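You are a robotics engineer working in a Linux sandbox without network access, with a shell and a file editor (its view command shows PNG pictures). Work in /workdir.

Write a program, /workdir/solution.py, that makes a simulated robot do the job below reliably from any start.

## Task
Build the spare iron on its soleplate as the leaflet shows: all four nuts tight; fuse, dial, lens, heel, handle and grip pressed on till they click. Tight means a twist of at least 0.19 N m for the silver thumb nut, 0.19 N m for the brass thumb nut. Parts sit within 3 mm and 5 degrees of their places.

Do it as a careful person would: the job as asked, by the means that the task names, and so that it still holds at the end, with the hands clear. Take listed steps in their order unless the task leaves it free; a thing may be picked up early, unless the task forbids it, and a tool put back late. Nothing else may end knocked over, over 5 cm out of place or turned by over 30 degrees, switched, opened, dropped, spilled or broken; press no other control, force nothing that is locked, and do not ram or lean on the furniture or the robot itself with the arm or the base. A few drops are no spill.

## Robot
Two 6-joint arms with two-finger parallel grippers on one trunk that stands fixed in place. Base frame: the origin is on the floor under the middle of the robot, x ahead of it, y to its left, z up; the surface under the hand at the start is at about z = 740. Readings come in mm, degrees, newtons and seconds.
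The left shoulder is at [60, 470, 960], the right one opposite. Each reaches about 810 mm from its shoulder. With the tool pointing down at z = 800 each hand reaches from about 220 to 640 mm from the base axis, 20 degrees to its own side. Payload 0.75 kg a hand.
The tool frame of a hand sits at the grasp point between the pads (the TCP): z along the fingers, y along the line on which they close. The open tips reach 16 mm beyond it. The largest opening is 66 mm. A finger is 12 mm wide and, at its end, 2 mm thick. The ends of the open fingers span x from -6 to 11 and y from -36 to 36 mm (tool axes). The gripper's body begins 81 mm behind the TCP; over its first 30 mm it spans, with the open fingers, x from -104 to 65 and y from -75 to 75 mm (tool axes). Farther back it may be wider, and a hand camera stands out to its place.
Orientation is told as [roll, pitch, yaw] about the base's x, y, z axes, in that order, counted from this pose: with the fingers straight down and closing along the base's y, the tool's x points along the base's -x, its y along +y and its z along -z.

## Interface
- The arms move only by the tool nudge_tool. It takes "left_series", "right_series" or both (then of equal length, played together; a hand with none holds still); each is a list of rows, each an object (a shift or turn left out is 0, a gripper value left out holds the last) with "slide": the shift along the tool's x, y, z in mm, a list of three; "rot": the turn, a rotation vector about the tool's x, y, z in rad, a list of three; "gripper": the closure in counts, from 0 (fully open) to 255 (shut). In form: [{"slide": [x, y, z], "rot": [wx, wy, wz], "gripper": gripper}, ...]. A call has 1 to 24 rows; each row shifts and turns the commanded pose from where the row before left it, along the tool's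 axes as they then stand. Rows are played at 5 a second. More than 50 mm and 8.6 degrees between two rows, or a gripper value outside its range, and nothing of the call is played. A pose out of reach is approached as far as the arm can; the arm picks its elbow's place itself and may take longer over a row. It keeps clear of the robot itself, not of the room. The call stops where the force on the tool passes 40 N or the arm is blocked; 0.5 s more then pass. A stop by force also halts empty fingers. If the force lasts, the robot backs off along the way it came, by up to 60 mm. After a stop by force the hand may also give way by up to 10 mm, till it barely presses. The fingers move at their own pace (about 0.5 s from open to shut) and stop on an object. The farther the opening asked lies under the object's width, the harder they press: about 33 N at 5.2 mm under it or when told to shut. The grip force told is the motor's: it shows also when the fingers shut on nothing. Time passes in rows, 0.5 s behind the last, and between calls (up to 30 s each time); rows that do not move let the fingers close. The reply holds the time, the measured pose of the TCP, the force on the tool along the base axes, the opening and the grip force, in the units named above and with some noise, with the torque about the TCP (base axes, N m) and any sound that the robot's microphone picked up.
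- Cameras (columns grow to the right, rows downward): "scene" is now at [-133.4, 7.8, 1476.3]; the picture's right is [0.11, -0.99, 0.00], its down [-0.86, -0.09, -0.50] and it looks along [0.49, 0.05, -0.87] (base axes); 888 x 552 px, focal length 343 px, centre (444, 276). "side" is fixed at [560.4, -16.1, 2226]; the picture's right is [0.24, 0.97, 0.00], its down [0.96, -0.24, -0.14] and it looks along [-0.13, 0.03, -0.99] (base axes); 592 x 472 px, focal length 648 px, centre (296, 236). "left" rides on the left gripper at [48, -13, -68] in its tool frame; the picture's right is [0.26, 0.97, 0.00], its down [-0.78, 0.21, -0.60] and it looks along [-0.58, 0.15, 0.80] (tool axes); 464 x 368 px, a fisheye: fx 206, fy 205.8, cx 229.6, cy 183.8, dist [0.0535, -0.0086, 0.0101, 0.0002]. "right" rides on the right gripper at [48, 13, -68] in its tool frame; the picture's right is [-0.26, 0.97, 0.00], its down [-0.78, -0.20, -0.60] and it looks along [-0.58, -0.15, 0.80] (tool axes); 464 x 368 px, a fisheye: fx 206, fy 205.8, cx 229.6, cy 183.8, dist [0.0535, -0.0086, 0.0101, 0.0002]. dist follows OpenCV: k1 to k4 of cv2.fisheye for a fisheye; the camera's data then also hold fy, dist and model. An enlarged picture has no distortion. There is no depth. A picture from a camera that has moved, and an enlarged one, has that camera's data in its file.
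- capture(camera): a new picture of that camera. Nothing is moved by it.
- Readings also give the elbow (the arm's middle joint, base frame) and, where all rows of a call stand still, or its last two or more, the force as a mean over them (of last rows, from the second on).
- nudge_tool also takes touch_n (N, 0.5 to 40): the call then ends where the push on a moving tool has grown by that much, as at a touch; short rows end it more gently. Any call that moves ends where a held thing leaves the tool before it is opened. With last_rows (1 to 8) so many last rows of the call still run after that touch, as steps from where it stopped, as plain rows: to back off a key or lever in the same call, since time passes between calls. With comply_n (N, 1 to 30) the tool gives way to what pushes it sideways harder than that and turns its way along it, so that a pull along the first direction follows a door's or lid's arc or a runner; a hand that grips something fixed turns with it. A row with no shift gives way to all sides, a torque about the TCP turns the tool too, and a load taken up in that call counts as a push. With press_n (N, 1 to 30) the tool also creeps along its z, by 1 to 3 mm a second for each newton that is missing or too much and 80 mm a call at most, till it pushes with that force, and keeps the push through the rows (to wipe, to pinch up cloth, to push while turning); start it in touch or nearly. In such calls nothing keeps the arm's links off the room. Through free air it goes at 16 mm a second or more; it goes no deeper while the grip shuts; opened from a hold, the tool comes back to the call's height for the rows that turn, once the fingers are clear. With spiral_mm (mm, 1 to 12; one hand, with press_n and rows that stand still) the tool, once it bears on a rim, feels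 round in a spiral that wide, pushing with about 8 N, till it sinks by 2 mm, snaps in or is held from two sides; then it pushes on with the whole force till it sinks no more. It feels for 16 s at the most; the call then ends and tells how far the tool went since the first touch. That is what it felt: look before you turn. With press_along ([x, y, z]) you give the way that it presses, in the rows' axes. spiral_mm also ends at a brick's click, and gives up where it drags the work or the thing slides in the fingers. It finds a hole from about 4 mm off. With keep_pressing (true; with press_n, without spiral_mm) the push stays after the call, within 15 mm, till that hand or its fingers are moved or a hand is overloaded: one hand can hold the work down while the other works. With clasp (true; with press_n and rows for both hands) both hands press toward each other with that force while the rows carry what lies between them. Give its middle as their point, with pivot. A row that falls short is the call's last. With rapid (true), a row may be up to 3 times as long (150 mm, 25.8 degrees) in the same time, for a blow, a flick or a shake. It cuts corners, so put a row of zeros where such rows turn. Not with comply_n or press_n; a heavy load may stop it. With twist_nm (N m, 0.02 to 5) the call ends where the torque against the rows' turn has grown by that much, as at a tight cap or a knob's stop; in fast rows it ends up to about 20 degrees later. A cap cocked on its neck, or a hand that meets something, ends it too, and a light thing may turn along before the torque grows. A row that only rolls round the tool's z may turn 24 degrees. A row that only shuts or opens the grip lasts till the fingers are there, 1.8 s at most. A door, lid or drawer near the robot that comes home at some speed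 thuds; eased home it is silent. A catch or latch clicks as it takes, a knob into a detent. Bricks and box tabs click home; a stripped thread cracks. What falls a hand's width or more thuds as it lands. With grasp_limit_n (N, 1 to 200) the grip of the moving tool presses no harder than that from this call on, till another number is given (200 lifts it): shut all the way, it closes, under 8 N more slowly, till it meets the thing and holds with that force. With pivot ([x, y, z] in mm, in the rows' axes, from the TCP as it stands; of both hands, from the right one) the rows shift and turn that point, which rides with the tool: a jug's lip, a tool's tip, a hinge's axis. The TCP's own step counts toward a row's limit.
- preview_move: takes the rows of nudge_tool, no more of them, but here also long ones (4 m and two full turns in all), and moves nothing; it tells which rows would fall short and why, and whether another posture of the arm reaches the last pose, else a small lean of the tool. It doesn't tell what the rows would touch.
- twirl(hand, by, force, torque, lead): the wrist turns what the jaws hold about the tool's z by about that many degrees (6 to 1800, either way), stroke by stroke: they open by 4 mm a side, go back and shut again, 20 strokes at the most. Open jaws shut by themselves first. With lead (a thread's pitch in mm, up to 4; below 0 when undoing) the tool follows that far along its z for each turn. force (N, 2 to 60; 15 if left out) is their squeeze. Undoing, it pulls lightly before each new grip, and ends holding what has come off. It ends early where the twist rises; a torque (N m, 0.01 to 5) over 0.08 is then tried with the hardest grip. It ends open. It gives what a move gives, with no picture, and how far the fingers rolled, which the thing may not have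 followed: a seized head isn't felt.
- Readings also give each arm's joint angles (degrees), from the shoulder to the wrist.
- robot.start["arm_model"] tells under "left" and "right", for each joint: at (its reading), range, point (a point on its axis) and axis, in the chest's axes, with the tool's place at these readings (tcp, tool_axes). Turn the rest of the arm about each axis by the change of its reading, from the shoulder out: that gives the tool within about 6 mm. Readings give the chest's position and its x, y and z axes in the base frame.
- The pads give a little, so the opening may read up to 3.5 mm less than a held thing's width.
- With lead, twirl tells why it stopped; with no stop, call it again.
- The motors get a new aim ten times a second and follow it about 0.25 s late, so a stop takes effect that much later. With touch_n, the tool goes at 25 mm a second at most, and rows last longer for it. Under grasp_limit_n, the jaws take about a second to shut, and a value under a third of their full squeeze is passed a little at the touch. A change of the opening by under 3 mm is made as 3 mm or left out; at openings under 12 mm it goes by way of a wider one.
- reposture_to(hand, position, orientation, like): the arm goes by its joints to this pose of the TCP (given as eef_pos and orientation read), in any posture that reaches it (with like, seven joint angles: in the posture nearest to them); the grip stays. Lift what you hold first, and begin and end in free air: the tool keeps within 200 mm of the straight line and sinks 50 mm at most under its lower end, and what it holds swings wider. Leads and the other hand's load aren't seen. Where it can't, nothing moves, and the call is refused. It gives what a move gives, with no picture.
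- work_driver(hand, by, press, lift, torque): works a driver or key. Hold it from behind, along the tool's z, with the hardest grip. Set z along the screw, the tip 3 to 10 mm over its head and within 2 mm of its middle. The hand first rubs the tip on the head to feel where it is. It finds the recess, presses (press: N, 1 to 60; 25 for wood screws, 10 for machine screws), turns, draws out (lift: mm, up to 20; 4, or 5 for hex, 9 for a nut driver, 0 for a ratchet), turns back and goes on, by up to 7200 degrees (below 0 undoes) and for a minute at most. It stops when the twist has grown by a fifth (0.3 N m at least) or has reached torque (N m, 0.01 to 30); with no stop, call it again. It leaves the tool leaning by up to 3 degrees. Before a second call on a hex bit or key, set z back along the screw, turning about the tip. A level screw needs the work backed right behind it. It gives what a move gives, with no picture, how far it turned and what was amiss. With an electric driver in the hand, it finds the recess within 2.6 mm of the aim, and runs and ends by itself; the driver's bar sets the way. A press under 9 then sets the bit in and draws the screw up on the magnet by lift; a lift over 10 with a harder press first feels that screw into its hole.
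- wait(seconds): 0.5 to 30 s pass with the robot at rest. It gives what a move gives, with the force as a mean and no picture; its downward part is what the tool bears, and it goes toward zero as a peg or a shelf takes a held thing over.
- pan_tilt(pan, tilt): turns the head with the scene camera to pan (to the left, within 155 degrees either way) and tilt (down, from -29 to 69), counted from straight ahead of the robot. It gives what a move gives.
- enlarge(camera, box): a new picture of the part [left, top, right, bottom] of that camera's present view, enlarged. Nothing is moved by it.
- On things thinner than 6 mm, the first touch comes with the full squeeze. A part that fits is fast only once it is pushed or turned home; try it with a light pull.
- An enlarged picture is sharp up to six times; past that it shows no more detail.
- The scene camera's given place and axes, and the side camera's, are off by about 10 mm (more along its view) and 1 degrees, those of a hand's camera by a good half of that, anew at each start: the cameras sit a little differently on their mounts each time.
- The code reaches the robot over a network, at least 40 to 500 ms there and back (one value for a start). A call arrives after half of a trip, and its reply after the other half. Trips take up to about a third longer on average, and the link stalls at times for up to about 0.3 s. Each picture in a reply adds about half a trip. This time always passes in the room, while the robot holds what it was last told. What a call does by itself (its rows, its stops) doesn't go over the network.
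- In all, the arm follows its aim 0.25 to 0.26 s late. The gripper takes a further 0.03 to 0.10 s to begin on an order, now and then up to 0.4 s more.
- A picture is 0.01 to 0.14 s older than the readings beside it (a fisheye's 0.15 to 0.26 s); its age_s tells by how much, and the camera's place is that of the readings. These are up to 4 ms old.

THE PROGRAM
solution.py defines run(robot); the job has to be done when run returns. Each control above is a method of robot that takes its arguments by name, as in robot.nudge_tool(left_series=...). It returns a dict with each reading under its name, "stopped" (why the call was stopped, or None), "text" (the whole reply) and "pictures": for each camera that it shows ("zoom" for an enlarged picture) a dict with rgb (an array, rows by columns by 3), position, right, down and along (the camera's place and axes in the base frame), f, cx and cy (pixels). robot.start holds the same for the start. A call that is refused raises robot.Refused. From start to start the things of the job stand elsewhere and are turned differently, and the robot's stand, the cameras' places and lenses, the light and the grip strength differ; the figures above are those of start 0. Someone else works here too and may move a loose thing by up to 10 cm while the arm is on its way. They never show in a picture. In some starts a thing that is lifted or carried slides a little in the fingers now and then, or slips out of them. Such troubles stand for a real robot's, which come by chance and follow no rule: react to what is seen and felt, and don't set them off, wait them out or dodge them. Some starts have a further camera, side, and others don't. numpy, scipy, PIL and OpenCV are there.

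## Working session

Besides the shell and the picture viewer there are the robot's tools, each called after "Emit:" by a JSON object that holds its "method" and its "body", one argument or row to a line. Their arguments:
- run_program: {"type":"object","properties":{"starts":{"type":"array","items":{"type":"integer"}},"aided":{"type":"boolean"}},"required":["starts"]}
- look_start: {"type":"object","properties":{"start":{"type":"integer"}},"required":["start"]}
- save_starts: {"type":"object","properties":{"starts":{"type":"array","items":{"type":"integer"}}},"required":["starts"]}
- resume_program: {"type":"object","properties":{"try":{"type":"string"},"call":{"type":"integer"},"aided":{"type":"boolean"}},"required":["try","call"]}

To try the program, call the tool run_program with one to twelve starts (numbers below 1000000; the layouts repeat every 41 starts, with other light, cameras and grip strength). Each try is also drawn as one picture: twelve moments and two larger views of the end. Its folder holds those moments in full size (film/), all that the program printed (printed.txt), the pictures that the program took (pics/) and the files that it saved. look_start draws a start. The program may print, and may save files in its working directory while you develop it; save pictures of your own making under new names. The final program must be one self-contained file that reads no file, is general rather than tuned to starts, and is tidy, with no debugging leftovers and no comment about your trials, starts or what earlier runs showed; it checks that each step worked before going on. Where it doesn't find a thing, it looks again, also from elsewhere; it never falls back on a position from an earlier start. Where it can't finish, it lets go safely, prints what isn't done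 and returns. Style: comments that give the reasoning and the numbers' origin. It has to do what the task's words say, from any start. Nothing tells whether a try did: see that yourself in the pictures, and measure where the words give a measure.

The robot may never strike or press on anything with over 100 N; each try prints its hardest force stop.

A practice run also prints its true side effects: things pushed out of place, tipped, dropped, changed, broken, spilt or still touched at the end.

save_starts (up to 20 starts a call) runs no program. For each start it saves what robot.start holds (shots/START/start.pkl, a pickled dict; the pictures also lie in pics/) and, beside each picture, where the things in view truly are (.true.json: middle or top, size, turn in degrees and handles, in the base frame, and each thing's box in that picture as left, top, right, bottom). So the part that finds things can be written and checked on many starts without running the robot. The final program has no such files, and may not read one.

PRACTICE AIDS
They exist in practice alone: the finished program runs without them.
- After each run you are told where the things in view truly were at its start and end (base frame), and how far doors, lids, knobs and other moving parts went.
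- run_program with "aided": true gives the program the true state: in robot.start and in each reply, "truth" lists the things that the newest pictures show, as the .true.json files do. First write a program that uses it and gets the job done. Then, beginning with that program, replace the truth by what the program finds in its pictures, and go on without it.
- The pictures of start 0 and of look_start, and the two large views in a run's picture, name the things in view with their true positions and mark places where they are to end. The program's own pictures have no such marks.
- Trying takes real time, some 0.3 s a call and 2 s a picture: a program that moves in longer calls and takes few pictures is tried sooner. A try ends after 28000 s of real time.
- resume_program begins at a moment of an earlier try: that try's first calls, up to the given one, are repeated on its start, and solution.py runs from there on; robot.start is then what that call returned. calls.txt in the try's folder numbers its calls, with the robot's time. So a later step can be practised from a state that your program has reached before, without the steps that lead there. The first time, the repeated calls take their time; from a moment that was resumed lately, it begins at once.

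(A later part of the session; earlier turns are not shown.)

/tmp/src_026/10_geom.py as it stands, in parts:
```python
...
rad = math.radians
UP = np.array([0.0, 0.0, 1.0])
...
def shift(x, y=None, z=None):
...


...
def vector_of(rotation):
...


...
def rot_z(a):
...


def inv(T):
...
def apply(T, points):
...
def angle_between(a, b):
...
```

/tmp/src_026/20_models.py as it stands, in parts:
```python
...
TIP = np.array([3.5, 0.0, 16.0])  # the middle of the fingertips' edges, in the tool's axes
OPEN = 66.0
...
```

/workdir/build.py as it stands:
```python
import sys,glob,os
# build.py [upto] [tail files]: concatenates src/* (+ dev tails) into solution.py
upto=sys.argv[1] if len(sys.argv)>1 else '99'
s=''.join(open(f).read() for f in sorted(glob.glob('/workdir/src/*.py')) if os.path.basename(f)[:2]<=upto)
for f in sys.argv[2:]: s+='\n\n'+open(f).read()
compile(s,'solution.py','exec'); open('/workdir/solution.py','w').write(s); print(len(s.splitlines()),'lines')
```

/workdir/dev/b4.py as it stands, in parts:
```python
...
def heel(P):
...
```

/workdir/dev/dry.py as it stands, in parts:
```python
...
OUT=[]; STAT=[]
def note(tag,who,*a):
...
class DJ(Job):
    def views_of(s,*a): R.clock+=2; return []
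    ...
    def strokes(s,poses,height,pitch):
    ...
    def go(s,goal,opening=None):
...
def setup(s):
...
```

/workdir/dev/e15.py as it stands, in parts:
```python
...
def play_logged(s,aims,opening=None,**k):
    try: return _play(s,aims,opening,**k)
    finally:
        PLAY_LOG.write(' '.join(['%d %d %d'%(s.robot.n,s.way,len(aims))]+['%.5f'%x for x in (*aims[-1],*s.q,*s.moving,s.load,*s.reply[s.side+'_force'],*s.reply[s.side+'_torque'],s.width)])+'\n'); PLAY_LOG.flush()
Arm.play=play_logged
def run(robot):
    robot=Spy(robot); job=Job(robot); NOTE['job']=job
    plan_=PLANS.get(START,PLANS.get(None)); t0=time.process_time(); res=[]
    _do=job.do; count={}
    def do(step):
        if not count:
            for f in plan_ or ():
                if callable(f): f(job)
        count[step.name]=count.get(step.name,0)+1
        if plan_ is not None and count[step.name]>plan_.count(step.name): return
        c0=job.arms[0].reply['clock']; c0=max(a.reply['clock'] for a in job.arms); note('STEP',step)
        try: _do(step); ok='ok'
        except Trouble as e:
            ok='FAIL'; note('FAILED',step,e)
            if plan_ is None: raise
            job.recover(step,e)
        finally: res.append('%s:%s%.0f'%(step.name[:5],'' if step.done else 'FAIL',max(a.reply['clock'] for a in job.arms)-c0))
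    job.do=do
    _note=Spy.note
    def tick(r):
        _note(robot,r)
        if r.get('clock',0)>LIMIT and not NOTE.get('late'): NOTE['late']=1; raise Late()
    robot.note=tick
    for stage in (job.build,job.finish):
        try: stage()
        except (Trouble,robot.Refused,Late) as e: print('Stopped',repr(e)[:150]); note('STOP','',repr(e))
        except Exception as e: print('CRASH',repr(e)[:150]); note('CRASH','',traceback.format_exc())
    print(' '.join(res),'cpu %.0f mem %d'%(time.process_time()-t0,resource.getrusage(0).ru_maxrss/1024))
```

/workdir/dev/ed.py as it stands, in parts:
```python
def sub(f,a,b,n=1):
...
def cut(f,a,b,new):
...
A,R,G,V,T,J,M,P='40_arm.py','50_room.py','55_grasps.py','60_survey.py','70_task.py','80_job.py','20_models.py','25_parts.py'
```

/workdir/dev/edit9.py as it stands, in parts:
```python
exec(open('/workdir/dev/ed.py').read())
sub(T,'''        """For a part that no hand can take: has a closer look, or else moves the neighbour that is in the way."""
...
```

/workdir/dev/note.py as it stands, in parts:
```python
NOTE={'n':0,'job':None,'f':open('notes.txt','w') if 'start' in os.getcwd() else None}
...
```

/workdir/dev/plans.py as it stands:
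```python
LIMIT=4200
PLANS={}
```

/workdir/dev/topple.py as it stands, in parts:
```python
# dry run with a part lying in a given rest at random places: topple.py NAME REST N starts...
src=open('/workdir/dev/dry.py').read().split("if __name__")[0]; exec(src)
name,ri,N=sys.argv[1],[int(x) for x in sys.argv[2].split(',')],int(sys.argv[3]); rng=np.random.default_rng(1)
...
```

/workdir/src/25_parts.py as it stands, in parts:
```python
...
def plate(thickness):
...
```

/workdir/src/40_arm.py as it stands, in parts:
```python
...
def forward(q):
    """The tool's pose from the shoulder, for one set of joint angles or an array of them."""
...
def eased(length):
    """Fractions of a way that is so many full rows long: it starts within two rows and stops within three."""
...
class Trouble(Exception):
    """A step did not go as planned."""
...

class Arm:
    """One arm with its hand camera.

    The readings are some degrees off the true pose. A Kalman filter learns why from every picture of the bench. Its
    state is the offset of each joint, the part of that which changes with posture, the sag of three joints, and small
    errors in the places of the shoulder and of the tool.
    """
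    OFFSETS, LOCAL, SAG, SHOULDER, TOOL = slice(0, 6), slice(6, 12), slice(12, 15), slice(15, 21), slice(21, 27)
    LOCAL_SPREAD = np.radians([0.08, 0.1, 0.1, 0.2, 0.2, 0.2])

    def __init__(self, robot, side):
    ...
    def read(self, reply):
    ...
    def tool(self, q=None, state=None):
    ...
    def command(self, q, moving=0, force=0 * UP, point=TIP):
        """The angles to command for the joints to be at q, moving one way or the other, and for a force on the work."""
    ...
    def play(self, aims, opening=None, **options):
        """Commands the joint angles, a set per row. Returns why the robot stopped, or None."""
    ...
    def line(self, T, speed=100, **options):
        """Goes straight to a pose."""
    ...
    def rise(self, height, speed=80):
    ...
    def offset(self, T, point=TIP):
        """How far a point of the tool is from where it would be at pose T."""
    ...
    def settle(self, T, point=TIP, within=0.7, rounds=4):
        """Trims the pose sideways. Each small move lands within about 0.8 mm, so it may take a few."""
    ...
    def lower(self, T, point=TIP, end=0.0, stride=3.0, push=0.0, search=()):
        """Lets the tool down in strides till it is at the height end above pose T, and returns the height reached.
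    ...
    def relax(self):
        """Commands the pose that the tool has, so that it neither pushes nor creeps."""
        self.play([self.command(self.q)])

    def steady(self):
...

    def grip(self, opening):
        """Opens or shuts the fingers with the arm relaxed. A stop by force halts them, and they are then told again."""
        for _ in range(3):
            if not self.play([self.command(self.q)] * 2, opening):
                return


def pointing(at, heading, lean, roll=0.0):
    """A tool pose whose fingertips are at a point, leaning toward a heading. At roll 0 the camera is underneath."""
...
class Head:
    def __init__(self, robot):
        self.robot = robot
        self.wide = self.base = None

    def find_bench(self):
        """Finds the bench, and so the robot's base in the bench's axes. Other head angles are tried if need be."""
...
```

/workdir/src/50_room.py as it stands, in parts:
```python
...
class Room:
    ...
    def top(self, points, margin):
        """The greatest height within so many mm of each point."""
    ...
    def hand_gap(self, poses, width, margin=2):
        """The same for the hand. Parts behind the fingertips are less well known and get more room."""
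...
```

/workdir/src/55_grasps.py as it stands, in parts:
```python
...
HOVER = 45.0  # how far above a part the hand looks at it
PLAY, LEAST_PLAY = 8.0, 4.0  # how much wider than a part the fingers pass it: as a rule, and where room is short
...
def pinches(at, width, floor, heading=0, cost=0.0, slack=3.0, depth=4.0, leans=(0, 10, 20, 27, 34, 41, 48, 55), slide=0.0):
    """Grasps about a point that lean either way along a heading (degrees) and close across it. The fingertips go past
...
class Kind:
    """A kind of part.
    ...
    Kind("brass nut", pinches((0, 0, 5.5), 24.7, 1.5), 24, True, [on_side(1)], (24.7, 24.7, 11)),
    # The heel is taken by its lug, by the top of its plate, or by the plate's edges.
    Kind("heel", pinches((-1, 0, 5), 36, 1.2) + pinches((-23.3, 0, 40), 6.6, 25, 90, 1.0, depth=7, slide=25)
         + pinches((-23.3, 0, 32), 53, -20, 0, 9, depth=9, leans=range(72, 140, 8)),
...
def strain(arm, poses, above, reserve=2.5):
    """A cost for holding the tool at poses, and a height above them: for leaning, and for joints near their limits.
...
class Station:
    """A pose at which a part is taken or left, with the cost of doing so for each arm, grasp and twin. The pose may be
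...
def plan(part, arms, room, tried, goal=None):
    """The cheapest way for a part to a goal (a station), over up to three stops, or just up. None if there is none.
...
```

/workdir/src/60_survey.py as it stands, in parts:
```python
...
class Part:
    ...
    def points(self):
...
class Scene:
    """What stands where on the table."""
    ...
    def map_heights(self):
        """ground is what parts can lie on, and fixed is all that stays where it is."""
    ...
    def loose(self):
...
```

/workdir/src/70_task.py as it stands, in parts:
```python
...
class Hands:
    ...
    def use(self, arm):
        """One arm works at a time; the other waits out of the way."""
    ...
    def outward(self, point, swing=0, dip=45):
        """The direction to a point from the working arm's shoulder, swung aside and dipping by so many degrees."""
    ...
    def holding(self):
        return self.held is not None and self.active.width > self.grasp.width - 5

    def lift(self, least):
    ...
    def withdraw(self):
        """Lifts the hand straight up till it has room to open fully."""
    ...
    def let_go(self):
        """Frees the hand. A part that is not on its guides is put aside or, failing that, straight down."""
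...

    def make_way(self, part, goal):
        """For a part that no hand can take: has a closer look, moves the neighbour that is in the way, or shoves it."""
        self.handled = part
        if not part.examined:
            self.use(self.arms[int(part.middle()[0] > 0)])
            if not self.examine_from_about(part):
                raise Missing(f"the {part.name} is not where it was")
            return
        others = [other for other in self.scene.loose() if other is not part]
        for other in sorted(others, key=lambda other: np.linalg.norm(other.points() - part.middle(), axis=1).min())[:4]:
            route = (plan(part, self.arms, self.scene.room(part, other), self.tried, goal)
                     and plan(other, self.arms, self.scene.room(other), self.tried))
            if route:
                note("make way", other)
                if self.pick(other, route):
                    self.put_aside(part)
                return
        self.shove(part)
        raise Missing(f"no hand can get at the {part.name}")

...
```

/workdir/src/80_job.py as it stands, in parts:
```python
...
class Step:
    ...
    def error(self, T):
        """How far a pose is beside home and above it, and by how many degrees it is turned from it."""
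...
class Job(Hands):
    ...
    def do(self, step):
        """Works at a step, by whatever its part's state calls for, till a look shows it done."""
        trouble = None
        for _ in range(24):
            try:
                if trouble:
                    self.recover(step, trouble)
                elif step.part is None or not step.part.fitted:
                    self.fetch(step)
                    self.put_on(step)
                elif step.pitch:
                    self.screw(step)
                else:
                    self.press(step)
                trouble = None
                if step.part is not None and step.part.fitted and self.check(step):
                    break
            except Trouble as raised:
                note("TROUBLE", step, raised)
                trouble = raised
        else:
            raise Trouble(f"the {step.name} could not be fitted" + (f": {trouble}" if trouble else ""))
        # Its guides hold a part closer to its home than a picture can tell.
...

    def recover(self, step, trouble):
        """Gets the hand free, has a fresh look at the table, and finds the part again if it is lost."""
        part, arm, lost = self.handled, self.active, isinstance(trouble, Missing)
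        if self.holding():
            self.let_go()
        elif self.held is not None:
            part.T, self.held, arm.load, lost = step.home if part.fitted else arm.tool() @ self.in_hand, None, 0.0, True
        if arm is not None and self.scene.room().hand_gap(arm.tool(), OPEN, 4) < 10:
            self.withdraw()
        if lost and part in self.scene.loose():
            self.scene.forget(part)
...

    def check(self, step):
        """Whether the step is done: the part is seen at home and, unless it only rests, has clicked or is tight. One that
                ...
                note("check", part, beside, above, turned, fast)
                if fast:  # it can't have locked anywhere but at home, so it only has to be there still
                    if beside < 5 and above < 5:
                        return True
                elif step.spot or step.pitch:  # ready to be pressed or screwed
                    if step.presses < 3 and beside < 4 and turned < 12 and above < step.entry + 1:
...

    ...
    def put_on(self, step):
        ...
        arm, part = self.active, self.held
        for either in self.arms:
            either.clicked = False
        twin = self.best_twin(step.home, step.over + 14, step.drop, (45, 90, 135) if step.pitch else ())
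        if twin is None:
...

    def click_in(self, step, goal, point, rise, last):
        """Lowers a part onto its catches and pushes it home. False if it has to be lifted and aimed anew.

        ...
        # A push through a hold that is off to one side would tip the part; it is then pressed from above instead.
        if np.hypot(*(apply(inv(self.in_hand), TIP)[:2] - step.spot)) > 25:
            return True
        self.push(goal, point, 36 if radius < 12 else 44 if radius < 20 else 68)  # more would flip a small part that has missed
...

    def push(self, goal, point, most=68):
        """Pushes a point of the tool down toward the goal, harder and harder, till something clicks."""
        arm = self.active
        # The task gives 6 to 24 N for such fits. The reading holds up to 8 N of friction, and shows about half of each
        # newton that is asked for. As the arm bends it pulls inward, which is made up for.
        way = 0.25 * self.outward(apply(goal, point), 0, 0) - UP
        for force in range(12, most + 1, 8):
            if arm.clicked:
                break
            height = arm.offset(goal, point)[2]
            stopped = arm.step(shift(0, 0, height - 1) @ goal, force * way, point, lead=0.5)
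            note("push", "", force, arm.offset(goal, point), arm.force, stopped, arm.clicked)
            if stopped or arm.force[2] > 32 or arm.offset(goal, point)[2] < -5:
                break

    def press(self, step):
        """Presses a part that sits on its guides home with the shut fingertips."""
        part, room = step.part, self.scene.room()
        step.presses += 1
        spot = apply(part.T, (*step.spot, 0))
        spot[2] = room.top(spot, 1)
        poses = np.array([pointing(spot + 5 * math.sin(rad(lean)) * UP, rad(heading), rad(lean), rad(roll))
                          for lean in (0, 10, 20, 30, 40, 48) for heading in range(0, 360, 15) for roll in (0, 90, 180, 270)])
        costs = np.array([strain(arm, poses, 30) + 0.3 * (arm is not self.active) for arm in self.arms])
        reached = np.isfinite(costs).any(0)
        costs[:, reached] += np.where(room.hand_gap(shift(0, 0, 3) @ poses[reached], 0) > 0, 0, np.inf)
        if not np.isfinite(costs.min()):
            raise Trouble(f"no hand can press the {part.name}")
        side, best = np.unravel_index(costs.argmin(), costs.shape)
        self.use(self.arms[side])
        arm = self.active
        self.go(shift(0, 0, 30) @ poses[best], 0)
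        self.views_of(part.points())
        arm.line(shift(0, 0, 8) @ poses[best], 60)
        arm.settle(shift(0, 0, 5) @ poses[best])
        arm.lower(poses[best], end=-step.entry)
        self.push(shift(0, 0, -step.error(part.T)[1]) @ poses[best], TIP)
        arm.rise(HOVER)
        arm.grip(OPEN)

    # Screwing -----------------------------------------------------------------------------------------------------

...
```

```bash
cd /workdir; cp -r src src_028; head -20 src/10_geom.py; for d in runs/028_start*; do echo -n "$d snaps $(grep -o 'heard: [^|]*' $d/spy.txt | grep -o snap | wc -l) pops $(grep -o 'heard: [^|]*' $d/spy.txt | grep -o pop | wc -l); "; done; echo; cat dev/dry.py | head -80; grep -n 'clicked\|tight' src/*.py
```

```text
"""Builds the spare iron on its soleplate, step by step as the leaflet shows.

Lengths are in mm, angles in radians unless a name or comment says degrees. A pose is a 4 x 4 matrix.
"""
import functools
import itertools
import math

import cv2
import numpy as np
from scipy.spatial.transform import Rotation

cv2.setNumThreads(1)
rad = math.radians
UP = np.array([0.0, 0.0, 1.0])


# ---------------------------------------------------------------------------------------------------------------------
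# Poses and meshes
# ---------------------------------------------------------------------------------------------------------------------
runs/028_start42 snaps 6 pops 0; runs/028_start45 snaps 6 pops 1; runs/028_start47 snaps 2 pops 0; runs/028_start49 snaps 6 pops 0; runs/028_start51 snaps 6 pops 0; runs/028_start53 snaps 8 pops 2; runs/028_start55 snaps 6 pops 0; runs/028_start56 snaps 5 pops 1; runs/028_start57 snaps 6 pops 0; runs/028_start58 snaps 6 pops 0; runs/028_start59 snaps 6 pops 0; runs/028_start61 snaps 6 pops 0; 
# kinematic dry run: perfect perception, no contacts
exec(open('/workdir/dev/dv.py').read())
import traceback
VERB=os.environ.get('V')
OUT=[]; STAT=[]
def note(tag,who,*a):
    if a and isinstance(a[0],Fit): return
    l='t%.0f %s %s %s'%(R.clock,tag,getattr(who,'name',who),' '.join(('%.1f'%x if isinstance(x,(float,np.floating)) else str(np.round(x)) if isinstance(x,np.ndarray) else str(x)) for x in a))
    OUT.append((tag,who,a,l))
    if VERB: print(l)
class Fake:
    class Refused(Exception): pass
    def __init__(s):
        s.start=pickle.load(open('/workdir/shots/0/start.pkl','rb')); s.clock=0; s.r=dict(s.start); s.calls=0; s.low=1; s.width=0
    def reply(s,a,stopped=None):
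        q=a.aim-Arm.lag(a.aim,a.moving)-a.give(a.aim,UP)[0]*a.load; T=a.shoulder@forward(q)
        s.r[a.side+'_eef_pos']=T[:3,3]; s.r[a.side+'_orientation']=Rotation.from_matrix(T[:3,:3]@DOWN).as_euler('xyz',degrees=True)
        s.r['stopped']=stopped; s.r['text']='snap'; s.calls+=1; return dict(s.r)
    def nudge_tool(s,**k):
        side='left' if 'left_series' in k else 'right'; a=J.arms[side=='right']; rows=k[side+'_series']; s.clock+=len(rows)*.2+.8
        if 'gripper' in rows[0]:
            g=rows[0]['gripper']; s.r[side+'_width']=66*(1-g/255) if g<255 else s.width; s.r[side+'_finger_force']=25*(g==255); s.clock+=.5
        return s.reply(a)
    def reposture_to(s,hand,**k):
        s.clock+=1.5; return s.reply(J.arms[hand=='right'])
_pl=Arm.place_by_joints
def pl(self,aim,**k): self.aim=aim; _pl(self,aim,**k)
Arm.place_by_joints=pl
Arm.zoom=lambda s,*a:None
_follow=Arm.follow
class DJ(Job):
    def views_of(s,*a): R.clock+=2; return []
    def examine(s,part): R.clock+=2; part.examined=True; return True
    def check_hold(s,*a,**k): s.held.T=s.active.tool()@s.in_hand
    def find_home(s,step,views,home): return step.home
    def look_round(s,kind=None,near=None):
        if kind: raise SystemError('look_for')
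        return True
    def pick(s,part,route): R.width=route.grasp.width; return Job.pick(s,part,route)
    def release(s):
        p=s.held; Job.release(s)
        if p.fitted: p.T=shift(0,0,7 if s.step.pitch else 0)@s.step.home
    def strokes(s,poses,height,pitch):
        t,_=Job.strokes(s,poses,height,pitch); return t,2*(height-t*pitch<0)
    def go(s,goal,opening=None):
        arm=s.active; load=None if s.held is None else apply(s.in_hand,s.held.shape.cloud(5.0)); room=s.scene.room(s.held)
        def fol(path,*a,**k):
            P=arm.tool(np.array([blendq for i in range(len(path)-1) for blendq in np.linspace(path[i],path[i+1],4)])) if len(path)>1 else arm.tool(np.array(path))
            g=room.hand_gap(P,arm.width if opening is None else opening,2).min(); gl=99 if load is None else room.gap(P,load,2).min()
            G_=room.hand_gap(P,arm.width if opening is None else opening,4); G_=G_ if load is None else np.minimum(G_,room.gap(P,load,4)); d=np.minimum(*[np.linalg.norm(P[:,:3,3]-P[e,:3,3],axis=1) for e in(0,-1)])
            STAT.append((load is not None,G_[d>60].min() if (d>60).any() else np.nan,np.median(G_),len(path),np.degrees(abs(np.diff(path,2,axis=0)).max()) if len(path)>2 else 0))
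            if min(g,gl)<2: note('CLOSE',getattr(s,'step',''),float(g),float(gl))
            return _follow(arm,path,*a,**k)
        arm.follow=fol
        try: Job.go(s,goal,opening)
        finally: del arm.follow
def setup(s):
    global R,J
    R=Fake(); J=DJ(R); parts,boards,leaf,base=pickle.load(open('/workdir/dev/sv_%s.pkl'%s,'rb'))
    sc=J.scene; sc.boards=boards; sc.leaflet=leaf; sc.map_heights()
    sc.parts=[Part(KINDS[n],T,sc.ground,np.array([0,-600,700])) for n,T in parts]; J.scene=sc
    for a in J.arms: a.start_up(); a.base=base; a.mount=camtool(a.side)
    return J
if __name__=='__main__':
  for s in sys.argv[1:]:
    J=setup(s); t0=time.time(); res=[]
    for st in J.steps:
        OUT.clear(); J.step=st
        try: J.do(st)
        except (Trouble,SystemError) as e:
            res.append('%s FAIL(%s)'%(st.name,[l for t,w,a,l in OUT if t=='TROUBLE'][:1])); J.held=None
            p=st.part or [p for p in J.scene.forgotten if p.kind is st.kind][0]; st.part=p; p.T=st.home; p.fitted=True
            if p not in J.scene.parts: J.scene.parts.append(p)
            continue
        n=sum(t=='width' for t,w,a,l in OUT); cost=[a[0] for t,w,a,l in OUT if t=='route' and a]
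        x=['x%d'%n]*(n>1)+['c%.1f'%cost[-1]]*int(cost[-1]>2.2)+['%s%d/%.0f'%(a[0][0],a[1],a[2]) for t,w,a,l in OUT if t=='arc']+[l.split(None,1)[1][:70] for t,w,a,l in OUT if t in('TROUBLE','CLOSE')][:2]
        if x: res.append(st.name[:6]+' '+' '.join(x))
    print(s,'jig',inv(J.arms[0].base)[:2,3].round(),'%.0fs %d calls cpu %.0f:'%(R.clock,R.calls,time.time()-t0),'; '.join(res),flush=True)
  S_=np.array(STAT,float)
  for l in (0,1): print('load',l,'min gap',np.nanpercentile(S_[S_[:,0]==l,1],[0,2,10,50]),'median gap',np.percentile(S_[S_[:,0]==l,2],[10,50,90]),'rows',np.percentile(S_[S_[:,0]==l,3],[50,90]),'jerk',np.percentile(S_[S_[:,0]==l,4],[50,90,100]))
src/40_arm.py:100:        self.clicked = False  # whether a click has been heard since this was last reset
src/40_arm.py:120:        self.clicked |= "snap" in reply["text"]
src/80_job.py:18:        self.part, self.tight, self.done, self.presses = None, False, False, 0
src/80_job.py:113:        """Whether the step is done: the part is seen at home and, unless it only rests, has clicked or is tight. One that
src/80_job.py:117:        fast = step.tight or step.spot and any(arm.clicked for arm in self.arms)
src/80_job.py:136:        part.fitted, step.presses, step.tight = False, 0, False
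src/80_job.py:182:            either.clicked = False
src/80_job.py:263:        return arm.clicked or height < step.snag or last
src/80_job.py:272:            if arm.clicked:
src/80_job.py:276:            note("push", "", force, arm.offset(goal, point), arm.force, stopped, arm.clicked)
src/80_job.py:354:            # A weak grip slips on a nut that is tight, before the twist is felt.
src/80_job.py:356:            step.tight = height < 2.2 if stops == 2 else turned_when_down > 4
src/80_job.py:357:            if step.tight or stops == 2 or before - height < 0.3 * turns * step.pitch and height > 1:
```

```bash
cd /workdir; cat > dev/p29.py <<'E'
exec(open('/workdir/dev/ed.py').read())
sub('10_geom.py','import math\n','import math\nimport re\n')
sub(A,'''class Arm:
    """One arm with its hand camera.
''','''class Ear:
    """Passes calls on to the robot and listens to the replies. A part snaps as its catches take, and pops if they let go.
    One that is only jarred pops and snaps again by itself, so it is the balance of the two that counts."""

    def __init__(self, robot):
        self.robot, self.start, self.Refused = robot, robot.start, robot.Refused
        self.clicks, self.popped = 0, False

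    def __getattr__(self, control):
        def call(**arguments):
            reply = getattr(self.robot, control)(**arguments)
            words = re.findall(r"\\w+", reply["text"])
            self.clicks += words.count("snap") - words.count("pop")
            self.popped |= "pop" in words
            return reply

        return call


class Arm:
    """One arm with its hand camera.
''')
sub(A,'''        self.clicked = False  # whether a click has been heard since this was last reset
''','')
sub(A,'''        self.clicked |= "snap" in reply["text"]
''','')
sub(A,'''        """Commands the pose that the tool has, so that it neither pushes nor creeps."""
        self.play([self.command(self.q)])
''','''        """Commands the pose that the tool has, so that it neither pushes nor creeps. A push is eased off at 12 mm of
        command a row: taken away at once, it makes the arm spring up and tear at what it holds."""
        rest = self.command(self.q)
        way = np.linalg.norm((forward(rest) - forward(self.aim))[:3, 3])
        self.play([self.aim + share * (rest - self.aim) for share in eased(way / 12 - 0.5)])
''')
sub(A,'''    def grip(self, opening):
''','''    def gripping(self):
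        """Whether the fingers are shut on something. On nothing, they read as much force but no width."""
        return self.width > 1 and self.squeeze > 5

    def grip(self, opening):
''')
# --- task
sub(T,'''        self.robot = robot
        self.arms = [Arm(robot, side) for side in ("left", "right")]
        self.scene, self.active = Scene(Head(robot)), None
''','''        self.ear = Ear(robot)
        self.arms = [Arm(self.ear, side) for side in ("left", "right")]
        self.scene, self.active = Scene(Head(self.ear)), None
''')
sub(T,'''        return self.held is not None and self.active.width > self.grasp.width - 5
''','''        return self.held is not None and self.active.gripping()
''')
sub(T,'''    def make_way(self, part, goal):
''','''    def get_clear(self):
        """Lets go of whatever is between the fingers, known or not, and lifts the hand away from the work."""
        arm = self.active
        if self.holding():
            self.let_go()
        elif arm is not None:
            self.held, arm.load = None, 0.0
            if arm.gripping():
                arm.grip(arm.width + PLAY)
            if self.scene.room().hand_gap(arm.tool(), OPEN, 4) < 10:
                self.withdraw()

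    def make_way(self, part, goal):
''')
# --- job
sub(J,'''                    self.recover(step, trouble)
                elif step.part''','''                    self.recover(step, trouble)
                elif self.ear.popped:
                    self.press_again()
                elif step.part''')
sub(J,'''        if self.holding():
            self.let_go()
        elif self.held is not None:
            part.T, self.held, arm.load, lost = step.home if part.fitted else arm.tool() @ self.in_hand, None, 0.0, True
        if arm is not None and self.scene.room().hand_gap(arm.tool(), OPEN, 4) < 10:
            self.withdraw()
        if lost''','''        if self.held is not None and not self.holding():
            part.T, lost = step.home if part.fitted else self.active.tool() @ self.in_hand, True
        self.get_clear()
        if lost''')
sub(J,"        part, arm, lost = self.handled, self.active, isinstance(trouble, Missing)\n","        part, lost = self.handled, isinstance(trouble, Missing)\n")
sub(J,"        fast = step.tight or step.spot and any(arm.clicked for arm in self.arms)\n","        fast = self.clicked() if step.spot else step.tight\n")
sub(J,'''                if fast:  # it can't have locked anywhere but at home, so it only has to be there still
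                    if beside < 5 and above < 5:
                        return True
                elif step.spot or step.pitch:''','''                if fast and beside < 5 and above < 5:  # it can't have locked anywhere but at home
                    return True
                if step.spot or step.pitch:''')
sub(J,'''        part.fitted, step.presses, step.tight = False, 0, False
''','''        if fast and step.spot:  # whatever the pictures show, it can't have left its catches unheard
            return True
        part.fitted, step.presses, step.tight = False, 0, False
''')
sub(J,'''        for either in self.arms:
            either.clicked = False
''','')
sub(J,'''    def click_in(self, step, goal, point, rise, last):
''','''    def clicked(self):
        """Whether one more part is on its catches than the finished steps account for."""
        return self.ear.clicks > sum(step.done for step in self.steps if step.spot)

    def click_in(self, step, goal, point, rise, last):
''')
sub(J,'''        if np.hypot(*(apply(inv(self.in_hand), TIP)[:2] - step.spot)) > 25:
''','''        if self.clicked() or np.hypot(*(apply(inv(self.in_hand), TIP)[:2] - step.spot)) > 25:
''')
sub(J,"        return arm.clicked or height < step.snag or last\n","        return self.clicked() or height < step.snag or last\n")
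cut(J,'    def push(self, goal, point, most=68):','    # Screwing','''    def push(self, goal, point, most=68):
        """Pushes a point of the tool down toward the goal, harder and harder, till something snaps or pops."""
        arm, clicks = self.active, self.ear.clicks
        # The task gives 6 to 24 N for such fits. The reading holds up to 8 N of friction, and shows about half of each
        # newton that is asked for. As the arm bends it pulls inward, which is made up for.
        way = 0.25 * self.outward(apply(goal, point), 0, 0) - UP
        for force in range(12, most + 1, 8):
            height = arm.offset(goal, point)[2]
            stopped = arm.step(shift(0, 0, height - 1) @ goal, force * way, point, lead=0.5)
            note("push", "", force, arm.offset(goal, point), arm.force, stopped, self.ear.clicks > clicks)
            if self.ear.clicks != clicks or stopped or arm.force[2] > 32 or arm.offset(goal, point)[2] < -5:
                break
        arm.relax()
        note("eased", "", arm.offset(goal, point), self.ear.clicks, self.ear.popped)

    def press(self, step):
        """Presses a part that sits on its guides home with the shut fingertips."""
        part, room = step.part, self.scene.room()
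        step.presses += 1
        spot = apply(part.T, (*step.spot, 0))
        spot[2] = room.top(spot, 1)
        poses = np.array([pointing(spot, rad(heading), rad(lean), rad(roll))
                          for lean in (0, 10, 20, 30, 40, 48) for heading in range(0, 360, 15) for roll in (0, 90, 180, 270)])
        # The tips' edge is 10 mm long. Level, it also levels the part; if it has to slope, its lower corner takes the spot.
        slope = np.sign(poses[:, 2, 0].round(2))
        poses[:, :3, 3] += 5 * slope[:, None] * poses[:, :3, 0]
        costs = np.array([strain(arm, poses, 30) + abs(slope) + 0.3 * (arm is not self.active) for arm in self.arms])
        reached = np.isfinite(costs).any(0)
        costs[:, reached] += np.where(room.hand_gap(shift(0, 0, 3) @ poses[reached], 0) > 0, 0, np.inf)
        if not np.isfinite(costs.min()):
            raise Trouble(f"no hand can press the {part.name}")
        side, best = np.unravel_index(costs.argmin(), costs.shape)
        note("press", step, int(side), math.degrees(angle_between(poses[best][:3, 2], -UP)), slope[best], costs.min())
        self.use(self.arms[side])
        arm = self.active
        self.go(shift(0, 0, 30) @ poses[best], 0)
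        self.views_of(part.points())
        arm.line(shift(0, 0, 8) @ poses[best], 60)
        arm.settle(shift(0, 0, 5) @ poses[best])
        arm.lower(poses[best], end=-step.entry)
        self.push(shift(0, 0, -step.error(part.T)[1]) @ poses[best], TIP)
        arm.rise(HOVER)
        arm.grip(OPEN)

    def press_again(self):
        """A pop does not tell which part came off. So they are pressed, the latest first, till the count is right."""
        self.ear.popped = False
        fitted = [step for step in self.steps if step.spot and step.part is not None and step.part.fitted]
        for step in reversed(fitted):
            if self.ear.clicks < len(fitted):
                self.press(step)

''')
sub(J,'''        if self.holding():
            self.let_go()
        self.use(None)
''','''        self.get_clear()
        self.use(None)
''')
sub(G,'''    # The heel is taken by its lug, by the top of its plate, or by the plate's edges.
    Kind("heel", pinches((-1, 0, 5), 36, 1.2) + pinches''','''    # The heel is best taken by the top of its plate. Its lug is no wider than its post, which is easily gripped along with it.
    Kind("heel", pinches((-1, 0, 5), 36, 3, cost=8, slack=1.0) + pinches''')
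sub('/workdir/dev/e15.py',"job=Job(robot); NOTE","job=Job(robot); job.robot=robot; NOTE")
sub('/workdir/dev/e15.py',"(s.robot.n,s.way","(s.robot.robot.n,s.way")
sub('/workdir/dev/dry.py',"s.r['text']='snap'","s.r['text']='snap' if getattr(s,'snap',0) else ''; s.snap=0")
sub('/workdir/dev/dry.py',"    def strokes(s,poses","    def push(s,*a): R.snap=1; Job.push(s,*a)\n    def strokes(s,poses")
sub('/workdir/dev/dry.py',"    def look_round","    def clicked(s): return s.ear.clicks>s.c0\n    def look_round")
sub('/workdir/dev/dry.py',"OUT.clear(); J.step=st","OUT.clear(); J.step=st; J.c0=J.ear.clicks")
sub('/workdir/dev/dry.py',"+[l.split(None,1)[1][:70]","+['g%d'%a[2] for t,w,a,l in OUT if t=='route' and a and st.name=='heel']+['P%d/%.0f/%d'%a[:3] for t,w,a,l in OUT if t=='press']+[l.split(None,1)[1][:70]")
E
python3 dev/p29.py && python3 build.py 99 dev/common.py dev/note.py dev/plans.py dev/e15.py; export OMP_NUM_THREADS=1 OPENBLAS_NUM_THREADS=1; (timeout 570 python3 dev/dry.py $(seq 0 19) > /tmp/d1.txt 2>&1 &  timeout 570 python3 dev/dry.py $(seq 20 39) > /tmp/d2.txt 2>&1; wait); cat /tmp/d1.txt /tmp/d2.txt | sed -E 's/silver [lr][0-9]+\/[0-9]+;? ?//g; s/brass  [lr][0-9]+\/[0-9]+;? ?//g' | cut -c1-260
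```

```text
2987 lines
0 jig [480.  39.] 1665s 679 calls cpu 11: heel x2 c2.6 g44 g51 P0/0/0
1 jig [480.  89.] 1742s 727 calls cpu 14: pressu x2; skirt x2; hood x2; heel x2 g44 g42 P0/0/0
2 jig [530. -11.] 1881s 756 calls cpu 12: pressu x2 c6.8; termin x2; heel x2 c2.6 g46 g47 P0/20/0
3 jig [480.  39.] 1676s 682 calls cpu 11: heel x2 g84 g45 P0/0/0
4 jig [529. 140.] 1769s 740 calls cpu 16: pressu c3.0; skirt x2; hood x2; brass  x2 l180/0; heel x2 g47 g45 P0/0/0; dial x2
5 jig [480.  39.] 1650s 662 calls cpu 19: heel x2 c2.4 g44 g44 P0/0/0; lens FAIL(['t1520 TROUBLE lens no hand can get at the lens'])
6 jig [480.  89.] 1694s 703 calls cpu 14: skirt x2; hood x2; heel x2 g44 g47 P0/0/0
7 jig [479. 142.] 1630s 666 calls cpu 22: insula c3.4; skirt x2; brass  x2 l180/0; heel FAIL(['t1422 TROUBLE heel no hand can get at the heel']); dial x2
8 jig [480. -61.] 1785s 711 calls cpu 13: pressu x2; heel x2 c2.3 g44 g49 P0/20/0
9 jig [530. -11.] 1838s 740 calls cpu 14: pressu c6.5; fuse x2; heel x2 c2.6 g46 g47 P0/20/0
10 jig [530. -11.] 1834s 726 calls cpu 12: pressu c7.0; heel x2 c2.9 g46 g47 P0/20/0
11 jig [ 530. -111.] 1848s 745 calls cpu 24: elemen x2; insula x2; pressu x2; termin c3.9; thermo x2; spacer x2; fuse x2; heel FAIL(['t1665 TROUBLE heel no hand can get at the heel']); grip c3.5
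12 jig [480.  39.] 1679s 682 calls cpu 12: pressu c2.6; heel x2 g89 g44 P0/0/0
13 jig [480.  39.] 1676s 684 calls cpu 12: heel x2 c2.6 g44 g51 P0/0/0
14 jig [530. -11.] 1845s 738 calls cpu 13: pressu x2 c6.6; thermo c4.0; heel x2 c2.6 g46 g47 P0/20/0
15 jig [530.  89.] 1901s 795 calls cpu 19: skirt x2; hood x2; brass  x2 l180/0; heel x2 g49 g47 P0/0/0; dial x2; handle x2
16 jig [480.  39.] 1694s 686 calls cpu 13: heel x2 g89 g44 P0/0/0
17 jig [480.  89.] 1732s 711 calls cpu 14: skirt x2; hood x2; heel x2 g44 g47 P0/0/0
18 jig [530.  39.] 1946s 811 calls cpu 13: pressu x2 c2.6; skirt x2; hood x2; heel x2 g46 g46 P0/10/0; handle c2.2
19 jig [480. -61.] 1785s 714 calls cpu 12: pressu x2; heel x2 c2.3 g44 g49 P0/20/0
load 0 min gap [29.17 33.48 35.62 80.76] median gap [ 40.42  95.14 260.52] rows [17. 32.] jerk [2.65 4.68 9.42]
load 1 min gap [15.68 19.01 20.96 22.96] median gap [23.   24.54 34.48] rows [17. 31.] jerk [2.57 4.38 6.4 ]
20 jig [530.  39.] 1947s 813 calls cpu 14: pressu c3.9; skirt x2; hood x2; heel x2 g46 g46 P0/10/0; handle x2
21 jig [530. -11.] 1837s 735 calls cpu 13: pressu x2 c6.6; heel x2 c2.6 g46 g47 P0/20/0
22 jig [530. -11.] 1914s 764 calls cpu 16: pressu x2 c6.7; heel x2 g85 g48 P0/20/0; lens x2
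23 jig [530.  39.] 1882s 771 calls cpu 11: pressu c5.2; skirt x2; hood c3.0; heel x2 g46 g46 P0/10/0; handle c2.2
24 jig [530. -11.] 1893s 759 calls cpu 15: pressu c6.5; termin x2; heel x2 c2.9 g46 g47 P0/20/0; lens x2
25 jig [530. -11.] 1880s 745 calls cpu 12: pressu x2 c7.1; heel x2 c2.6 g46 g47 P0/20/0
26 jig [530. -11.] 1916s 775 calls cpu 14: pressu x2 c6.8; termin x2; skirt x2; heel x2 c2.5 g46 g47 P0/20/0
27 jig [480. 139.] 1733s 721 calls cpu 16: pressu c2.7; skirt x2; brass  x2 l180/0; heel x2 g44 g47 P0/0/0; lens c3.1; dial x2
28 jig [530. -11.] 1823s 721 calls cpu 12: pressu c6.2; heel x2 c2.5 g46 g47 P0/20/0
29 jig [480. -11.] 1817s 725 calls cpu 17: pressu x2; heel x2 g46 g47 P0/10/0; lens x2
30 jig [479.  93.] 1763s 731 calls cpu 15: termin x2; skirt x2; hood x2; heel x2 g44 g47 P0/0/0; handle c2.8
31 jig [480.  39.] 1733s 706 calls cpu 12: pressu x2; heel x2 c2.4 g44 g44 P0/0/0; lens c3.5
32 jig [480. 139.] 1686s 702 calls cpu 17: skirt x2; brass  x2 l180/0; heel x2 g44 g47 P0/0/0; lens c6.0; dial c2.6
33 jig [530. -11.] 1900s 755 calls cpu 17: pressu c7.0; fuse x2; heel x2 c2.6 g46 g47 P0/20/0; lens x2
34 jig [480.  39.] 1693s 686 calls cpu 12: heel x2 g87 g44 P0/0/0
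35 jig [580.  89.] 1978s 822 calls cpu 17: pressu c4.6; skirt x2; hood x2; brass  x2 l145/27; heel x2 g49 g47 P0/10/0; dial x2; handle c3.2
36 jig [480. -11.] 1712s 687 calls cpu 12: pressu c2.4; heel x2 g38 g45 P0/10/0
37 jig [530. -11.] 1916s 762 calls cpu 17: pressu x2 c6.6; termin x2; fuse c4.1; heel x2 c2.9 g46 g47 P0/20/0
38 jig [480. -62.] 1806s 721 calls cpu 14: pressu x2; heel x2 g42 g49 P0/20/0; lens c2.5
39 jig [530. -11.] 1947s 780 calls cpu 15: pressu x2 c6.6; termin x2; heel x2 c2.9 g46 g47 P0/20/0; lens x2
load 0 min gap [28.7  33.36 35.11 76.12] median gap [ 37.41  95.7  259.61] rows [18. 33.] jerk [2.67 4.59 9.62]
load 1 min gap [15.94 18.75 20.49 22.97] median gap [23.02 24.84 33.99] rows [17. 34.] jerk [2.54 3.77 7.3 ]
```

```bash
cd /workdir; for d in runs/028_start*; do echo -n "${d#runs/028_}: "; awk '$4=="STEP"{if($6=="nut")printf " |%s",substr($5,1,1)} $4=="stop"{printf " %s@%s", $(NF-3),$(NF-1)} $4=="screwed"{printf " [%s,%s,h%s]",$7,$8,$9}' $d/notes.txt; echo; done | cut -c1-520
```

```text
start42:  |s [2.0,0,h4.7] [2.0,0,h2.2] 25@0.0 30@0.0 [1.7,2,h0.4] |s [2.0,0,h4.7] [2.0,0,h2.4] 130@8.0 0@8.0 [1.9,2,h0.3] |b [2.0,0,h3.7] [2.0,0,h1.5] [2.0,0,h0] 15@2.0 10@17.0 [0.1,2,h0] |b [2.4,0,h3.6] [2.4,0,h1.1] 155@7.0 20@2.0 [1.4,2,h0]
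start45:  |s [2.0,0,h4.8] [2.0,0,h2.1] 55@6.0 0@6.0 0@1.0 [1.7,2,h0.2] |s [2.1,0,h5.0] [2.1,0,h2.3] 35@12.0 5@12.0 [1.8,2,h0] |b [2.0,0,h3.1] [2.0,0,h1.1] 30@-4.0 0@-4.0 [1.6,2,h0] |b [2.2,0,h4.1] [2.2,0,h2.1] 35@17.0 5@25.0 [1.8,2,h0.2]
start47:  |s [2.0,0,h5.1] [2.0,0,h2.6] 95@2.0 5@1.0 [1.8,2,h0.2] |s [2.0,0,h5.9] [2.0,0,h1.7] 165@1.0 5@-1.0 [2.0,2,h0.2] |b [2.0,0,h4.0] [2.0,0,h1.7] [2.0,0,h0] 30@1.0 35@-1.0 [0.2,2,h0.5] |b [2.0,0,h3.8] [2.0,0,h2.5] 170@5.0 0@23.0 [2.0,2,h0.4]
start49:  |s [2.3,0,h5.0] [2.3,0,h1.9] 45@11.0 0@-6.0 [1.8,2,h1.1] |s [2.0,0,h4.9] [2.0,0,h2.8] [2.0,0,h0] 130@7.0 0@13.0 [0.8,2,h0.3] |b [2.2,0,h3.7] [2.2,0,h1.5] 130@11.0 0@-6.0 [1.4,2,h0.1] |b [2.0,0,h3.4] [2.0,0,h1.3] 50@-3.0 10@11.0 [1.7,2,h0]
start51:  |s [2.2,0,h5.1] [2.2,0,h2.3] 115@21.0 25@6.0 [1.7,2,h0.1] |s [2.2,0,h5.1] [2.2,0,h2.3] 0@-7.0 5@25.0 [1.9,2,h0] |b [2.1,0,h3.8] [2.1,0,h1.8] 60@14.0 30@6.0 [2.0,2,h0.1] |b [2.3,0,h3.4] [2.3,0,h1.1] 45@6.0 5@15.0 [1.1,2,h0]
start53:  |s [2.0,0,h4.8] [2.0,0,h2.3] 25@3.0 25@1.0 [1.6,2,h0.3] |s [2.2,0,h5.3] [2.2,0,h2.3] 5@5.0 10@17.0 [1.3,2,h1.0] |b [2.0,0,h3.8] [2.0,0,h0.6] 170@1.0 0@10.0 [2.0,2,h0] |b [2.2,0,h4.2] [2.2,0,h2.0] 0@-18.0 10@8.0 15@6.0 [1.1,2,h0]
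start55:  |s [2.2,0,h5.1] [2.2,0,h2.2] 45@6.0 5@10.0 [1.7,2,h0.0] |s [2.2,0,h5.0] [2.2,0,h2.3] 75@11.0 25@2.0 [1.9,2,h0.2] |b [2.3,0,h3.8] [2.3,0,h1.4] 20@12.0 [2.1,0,h0] 20@14.0 20@20.0 [0.1,2,h0.3] |b [2.1,0,h4.2] [2.1,0,h2.0] 15@1.0 60@16.0 60@4.0 [2.1,1,h0.1] 20@8.0 20@12.0 [0.1,2,h0.1]
start56:  |s [2.0,0,h5.2] [2.0,0,h2.8] [2.0,0,h0.4] 60@6.0 15@1.0 [0.2,2,h0.2] |s [2.1,0,h5.2] [2.1,0,h2.5] 20@12.0 5@6.0 [1.8,2,h0.0] |b [2.0,0,h3.1] [2.0,0,h1.0] 5@0.0 10@15.0 [1.5,2,h0] |b [2.3,0,h4.0] [2.3,0,h1.8] 15@18.0 5@22.0 [2.0,2,h0]
start57:  |s [2.0,0,h4.7] [2.0,0,h2.0] 60@3.0 20@4.0 [1.7,2,h0.1] |s [2.1,0,h5.3] [2.1,0,h2.3] 110@10.0 20@5.0 [1.8,2,h0] |b [2.0,0,h4.0] [2.0,0,h1.7] [2.0,0,h0] 5@-1.0 30@-1.0 [0.1,2,h0] |b [2.3,0,h4.0] [2.3,0,h1.6] 45@8.0 0@10.0 [1.5,2,h0.1]
start58:  |s [2.0,0,h4.6] [2.0,0,h2.3] 20@0.0 25@-1.0 [1.6,2,h0.5] |s [2.0,0,h5.1] [2.0,0,h2.6] 145@0.0 15@5.0 [1.9,2,h0.2] |b [2.0,0,h3.8] [2.0,0,h1.4] [2.0,0,h0] 10@10.0 15@-4.0 [0.1,2,h0] |b [2.0,0,h3.9] [2.0,0,h2.1] 165@-1.0 35@4.0 [2.1,2,h0.1]
start59:  |s [2.0,0,h5.3] [2.0,0,h2.5] [2.0,0,h0.0] 0@33.0 5@10.0 [0.4,2,h0] |s [2.2,0,h5.0] [2.2,0,h2.0] 25@0.0 25@0.0 [1.9,2,h0] |b [2.0,0,h4.5] [2.2,0,h2.1] 70@14.0 0@9.0 [1.9,2,h0.2] |b [2.0,0,h4.4] [2.0,0,h2.6] [2.0,0,h0.5] 15@35.0 10@12.0 [0.1,2,h0.5]
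start61:  |s [2.2,0,h4.4] [2.2,0,h1.9] 20@8.0 20@17.0 [1.9,2,h0] |s [2.1,0,h5.2] [2.1,0,h2.5] 25@1.0 [2.0,1,h0.0] 40@9.0 0@7.0 [0.1,2,h0.5] |b [2.2,0,h4.2] [2.2,0,h2.1] 25@11.0 0@8.0 [1.8,2,h0.3] |b [2.1,0,h4.0] [2.1,0,h1.6] 50@8.0 20@15.0 [1.7,2,h0]
```

```bash
cd /workdir; export OMP_NUM_THREADS=1 OPENBLAS_NUM_THREADS=1; cat > dev/h11.py <<'E'
import sys; sys.argv=sys.argv[:1]+sys.argv[1:]
src=open('/workdir/dev/dry.py').read().split("if __name__=='__main__':")[0]; exec(src)
for s in sys.argv[1:]:
    J=setup(s); st=[x for x in J.steps if x.name=='heel'][0]
    for x in J.steps:
        if x is st: break
        p=[p for p in J.scene.loose() if p.kind is x.kind][0]; p.T=x.home; p.fitted=True
    J.scene.map_heights(); heel=[p for p in J.scene.loose() if p.name=='heel'][0]; room=J.scene.room(heel)
    goal=Station(st.kind,st.home,J.arms,st.over+14).check(room,st.drop)
    print(s,'heel at',heel.T[:3,3].round(),'yaw',np.degrees(vector_of(heel.T)).round(),'base',apply(inv(J.arms[0].base),heel.T[:3,3]).round())
    for a in (0,1): print(' goal',a,[(g,round(c,1)) for g,c in enumerate(goal.costs[a].min(1)) if np.isfinite(c)])
    T0=heel.T
    for yaw in range(0,360,20):
        heel.T=shift(T0[:3,3])@rot_z(rad(yaw)); S=Station(st.kind,heel.T,J.arms,HOVER,heel.T).check(room,lying=heel.T)
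        r=plan(heel,J.arms,room,[],goal)
        print('  yaw',yaw,'takes',[int(np.isfinite(S.costs[a]).any(1).sum()) for a in(0,1)],r and (round(r.cost,1),int(r.arm),st.kind.grasps.index(r.grasp)))
E
python3 dev/h11.py 11 7
```

```text
11 heel at [298. 278.  10.] yaw [-42.  48.  73.] base [ 807. -409.  750.]
 goal 0 [(54, np.float64(0.7)), (55, np.float64(0.5)), (56, np.float64(0.7)), (57, np.float64(0.7)), (58, np.float64(0.9)), (59, np.float64(0.9))]
 goal 1 [(4, np.float64(0.5)), (5, np.float64(0.5)), (6, np.float64(0.4)), (7, np.float64(0.4)), (8, np.float64(0.5)), (9, np.float64(1.0)), (53, np.float64(1.2)), (54, np.float64(0.5)), (55, np.float64(0.5)), (56, np.float64(0.7)), (57, np.float64(0.7)), (58, np.float64(0.9)), (59, np.float64(0.9))]
  yaw 0 takes [0, 0] (np.float64(5.2), 1, 59)
  yaw 20 takes [0, 1] (np.float64(3.9), 1, 59)
  yaw 40 takes [0, 0] (np.float64(6.1), 1, 59)
  yaw 60 takes [0, 0] None
  yaw 80 takes [0, 0] None
  yaw 100 takes [0, 0] None
  yaw 120 takes [0, 0] None
  yaw 140 takes [0, 0] None
  yaw 160 takes [0, 0] None
  yaw 180 takes [0, 2] None
  yaw 200 takes [0, 0] None
  yaw 220 takes [0, 0] None
  yaw 240 takes [0, 0] None
  yaw 260 takes [0, 0] None
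  yaw 280 takes [0, 0] None
  yaw 300 takes [0, 0] None
  yaw 320 takes [0, 0] None
  yaw 340 takes [0, 0] None
7 heel at [295. 254.   9.] yaw [-59.  36. 106.] base [ 731. -154.  749.]
 goal 0 [(4, np.float64(0.6)), (5, np.float64(0.5)), (6, np.float64(0.3)), (7, np.float64(0.3)), (8, np.float64(0.2)), (9, np.float64(0.2)), (10, np.float64(0.1)), (11, np.float64(0.1)), (12, np.float64(0.0)), (13, np.float64(0.0)), (14, np.float64(0.0)), (16, np.float64(0.0)), (38, np.float64(0.4)), (39, np.float64(0.4)), (40, np.float64(0.1)), (41, np.float64(0.1)), (42, np.float64(0.0)), (43, np.float64(0.0)), (44, np.float64(0.0)), (45, np.float64(0.0)), (46, np.float64(0.0)), (47, np.float64(0.0)), (48, np.float64(0.1)), (49, np.float64(0.1)), (50, np.float64(0.2)), (51, np.float64(0.2)), (52, np.float64(0.3)), (53, np.float64(0.3)), (54, np.float64(0.5)), (55, np.float64(0.5)), (56, np.float64(0.7)), (57, np.float64(0.7)), (58, np.float64(0.9)), (59, np.float64(0.9))]
 goal 1 []
  yaw 0 takes [0, 0] (np.float64(17.3), 1, 58)
  yaw 20 takes [0, 2] (np.float64(14.9), 1, 58)
  yaw 40 takes [0, 2] (np.float64(10.8), 1, 57)
  yaw 60 takes [0, 0] (np.float64(12.1), 1, 57)
  yaw 80 takes [0, 0] (np.float64(17.4), 1, 58)
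  yaw 100 takes [0, 0] None
  yaw 120 takes [0, 0] None
  yaw 140 takes [0, 0] None
  yaw 160 takes [0, 0] (np.float64(12.4), 1, 32)
  yaw 180 takes [0, 0] (np.float64(11.2), 1, 32)
  yaw 200 takes [0, 1] (np.float64(11.1), 1, 31)
  yaw 220 takes [0, 0] (np.float64(12.4), 1, 31)
  yaw 240 takes [0, 0] (np.float64(13.9), 1, 31)
  yaw 260 takes [0, 0] None
  yaw 280 takes [0, 0] None
  yaw 300 takes [0, 1] (np.float64(23.0), 1, 1)
  yaw 320 takes [0, 0] None
  yaw 340 takes [0, 0] None
```

```bash
cd /workdir; sed -i 's/LIMIT=4200/LIMIT=3800/' dev/plans.py; python3 build.py 99 dev/common.py dev/note.py dev/plans.py dev/e15.py; python3 -m pyflakes solution.py 2>/dev/null | head
```

```text
2987 lines
```

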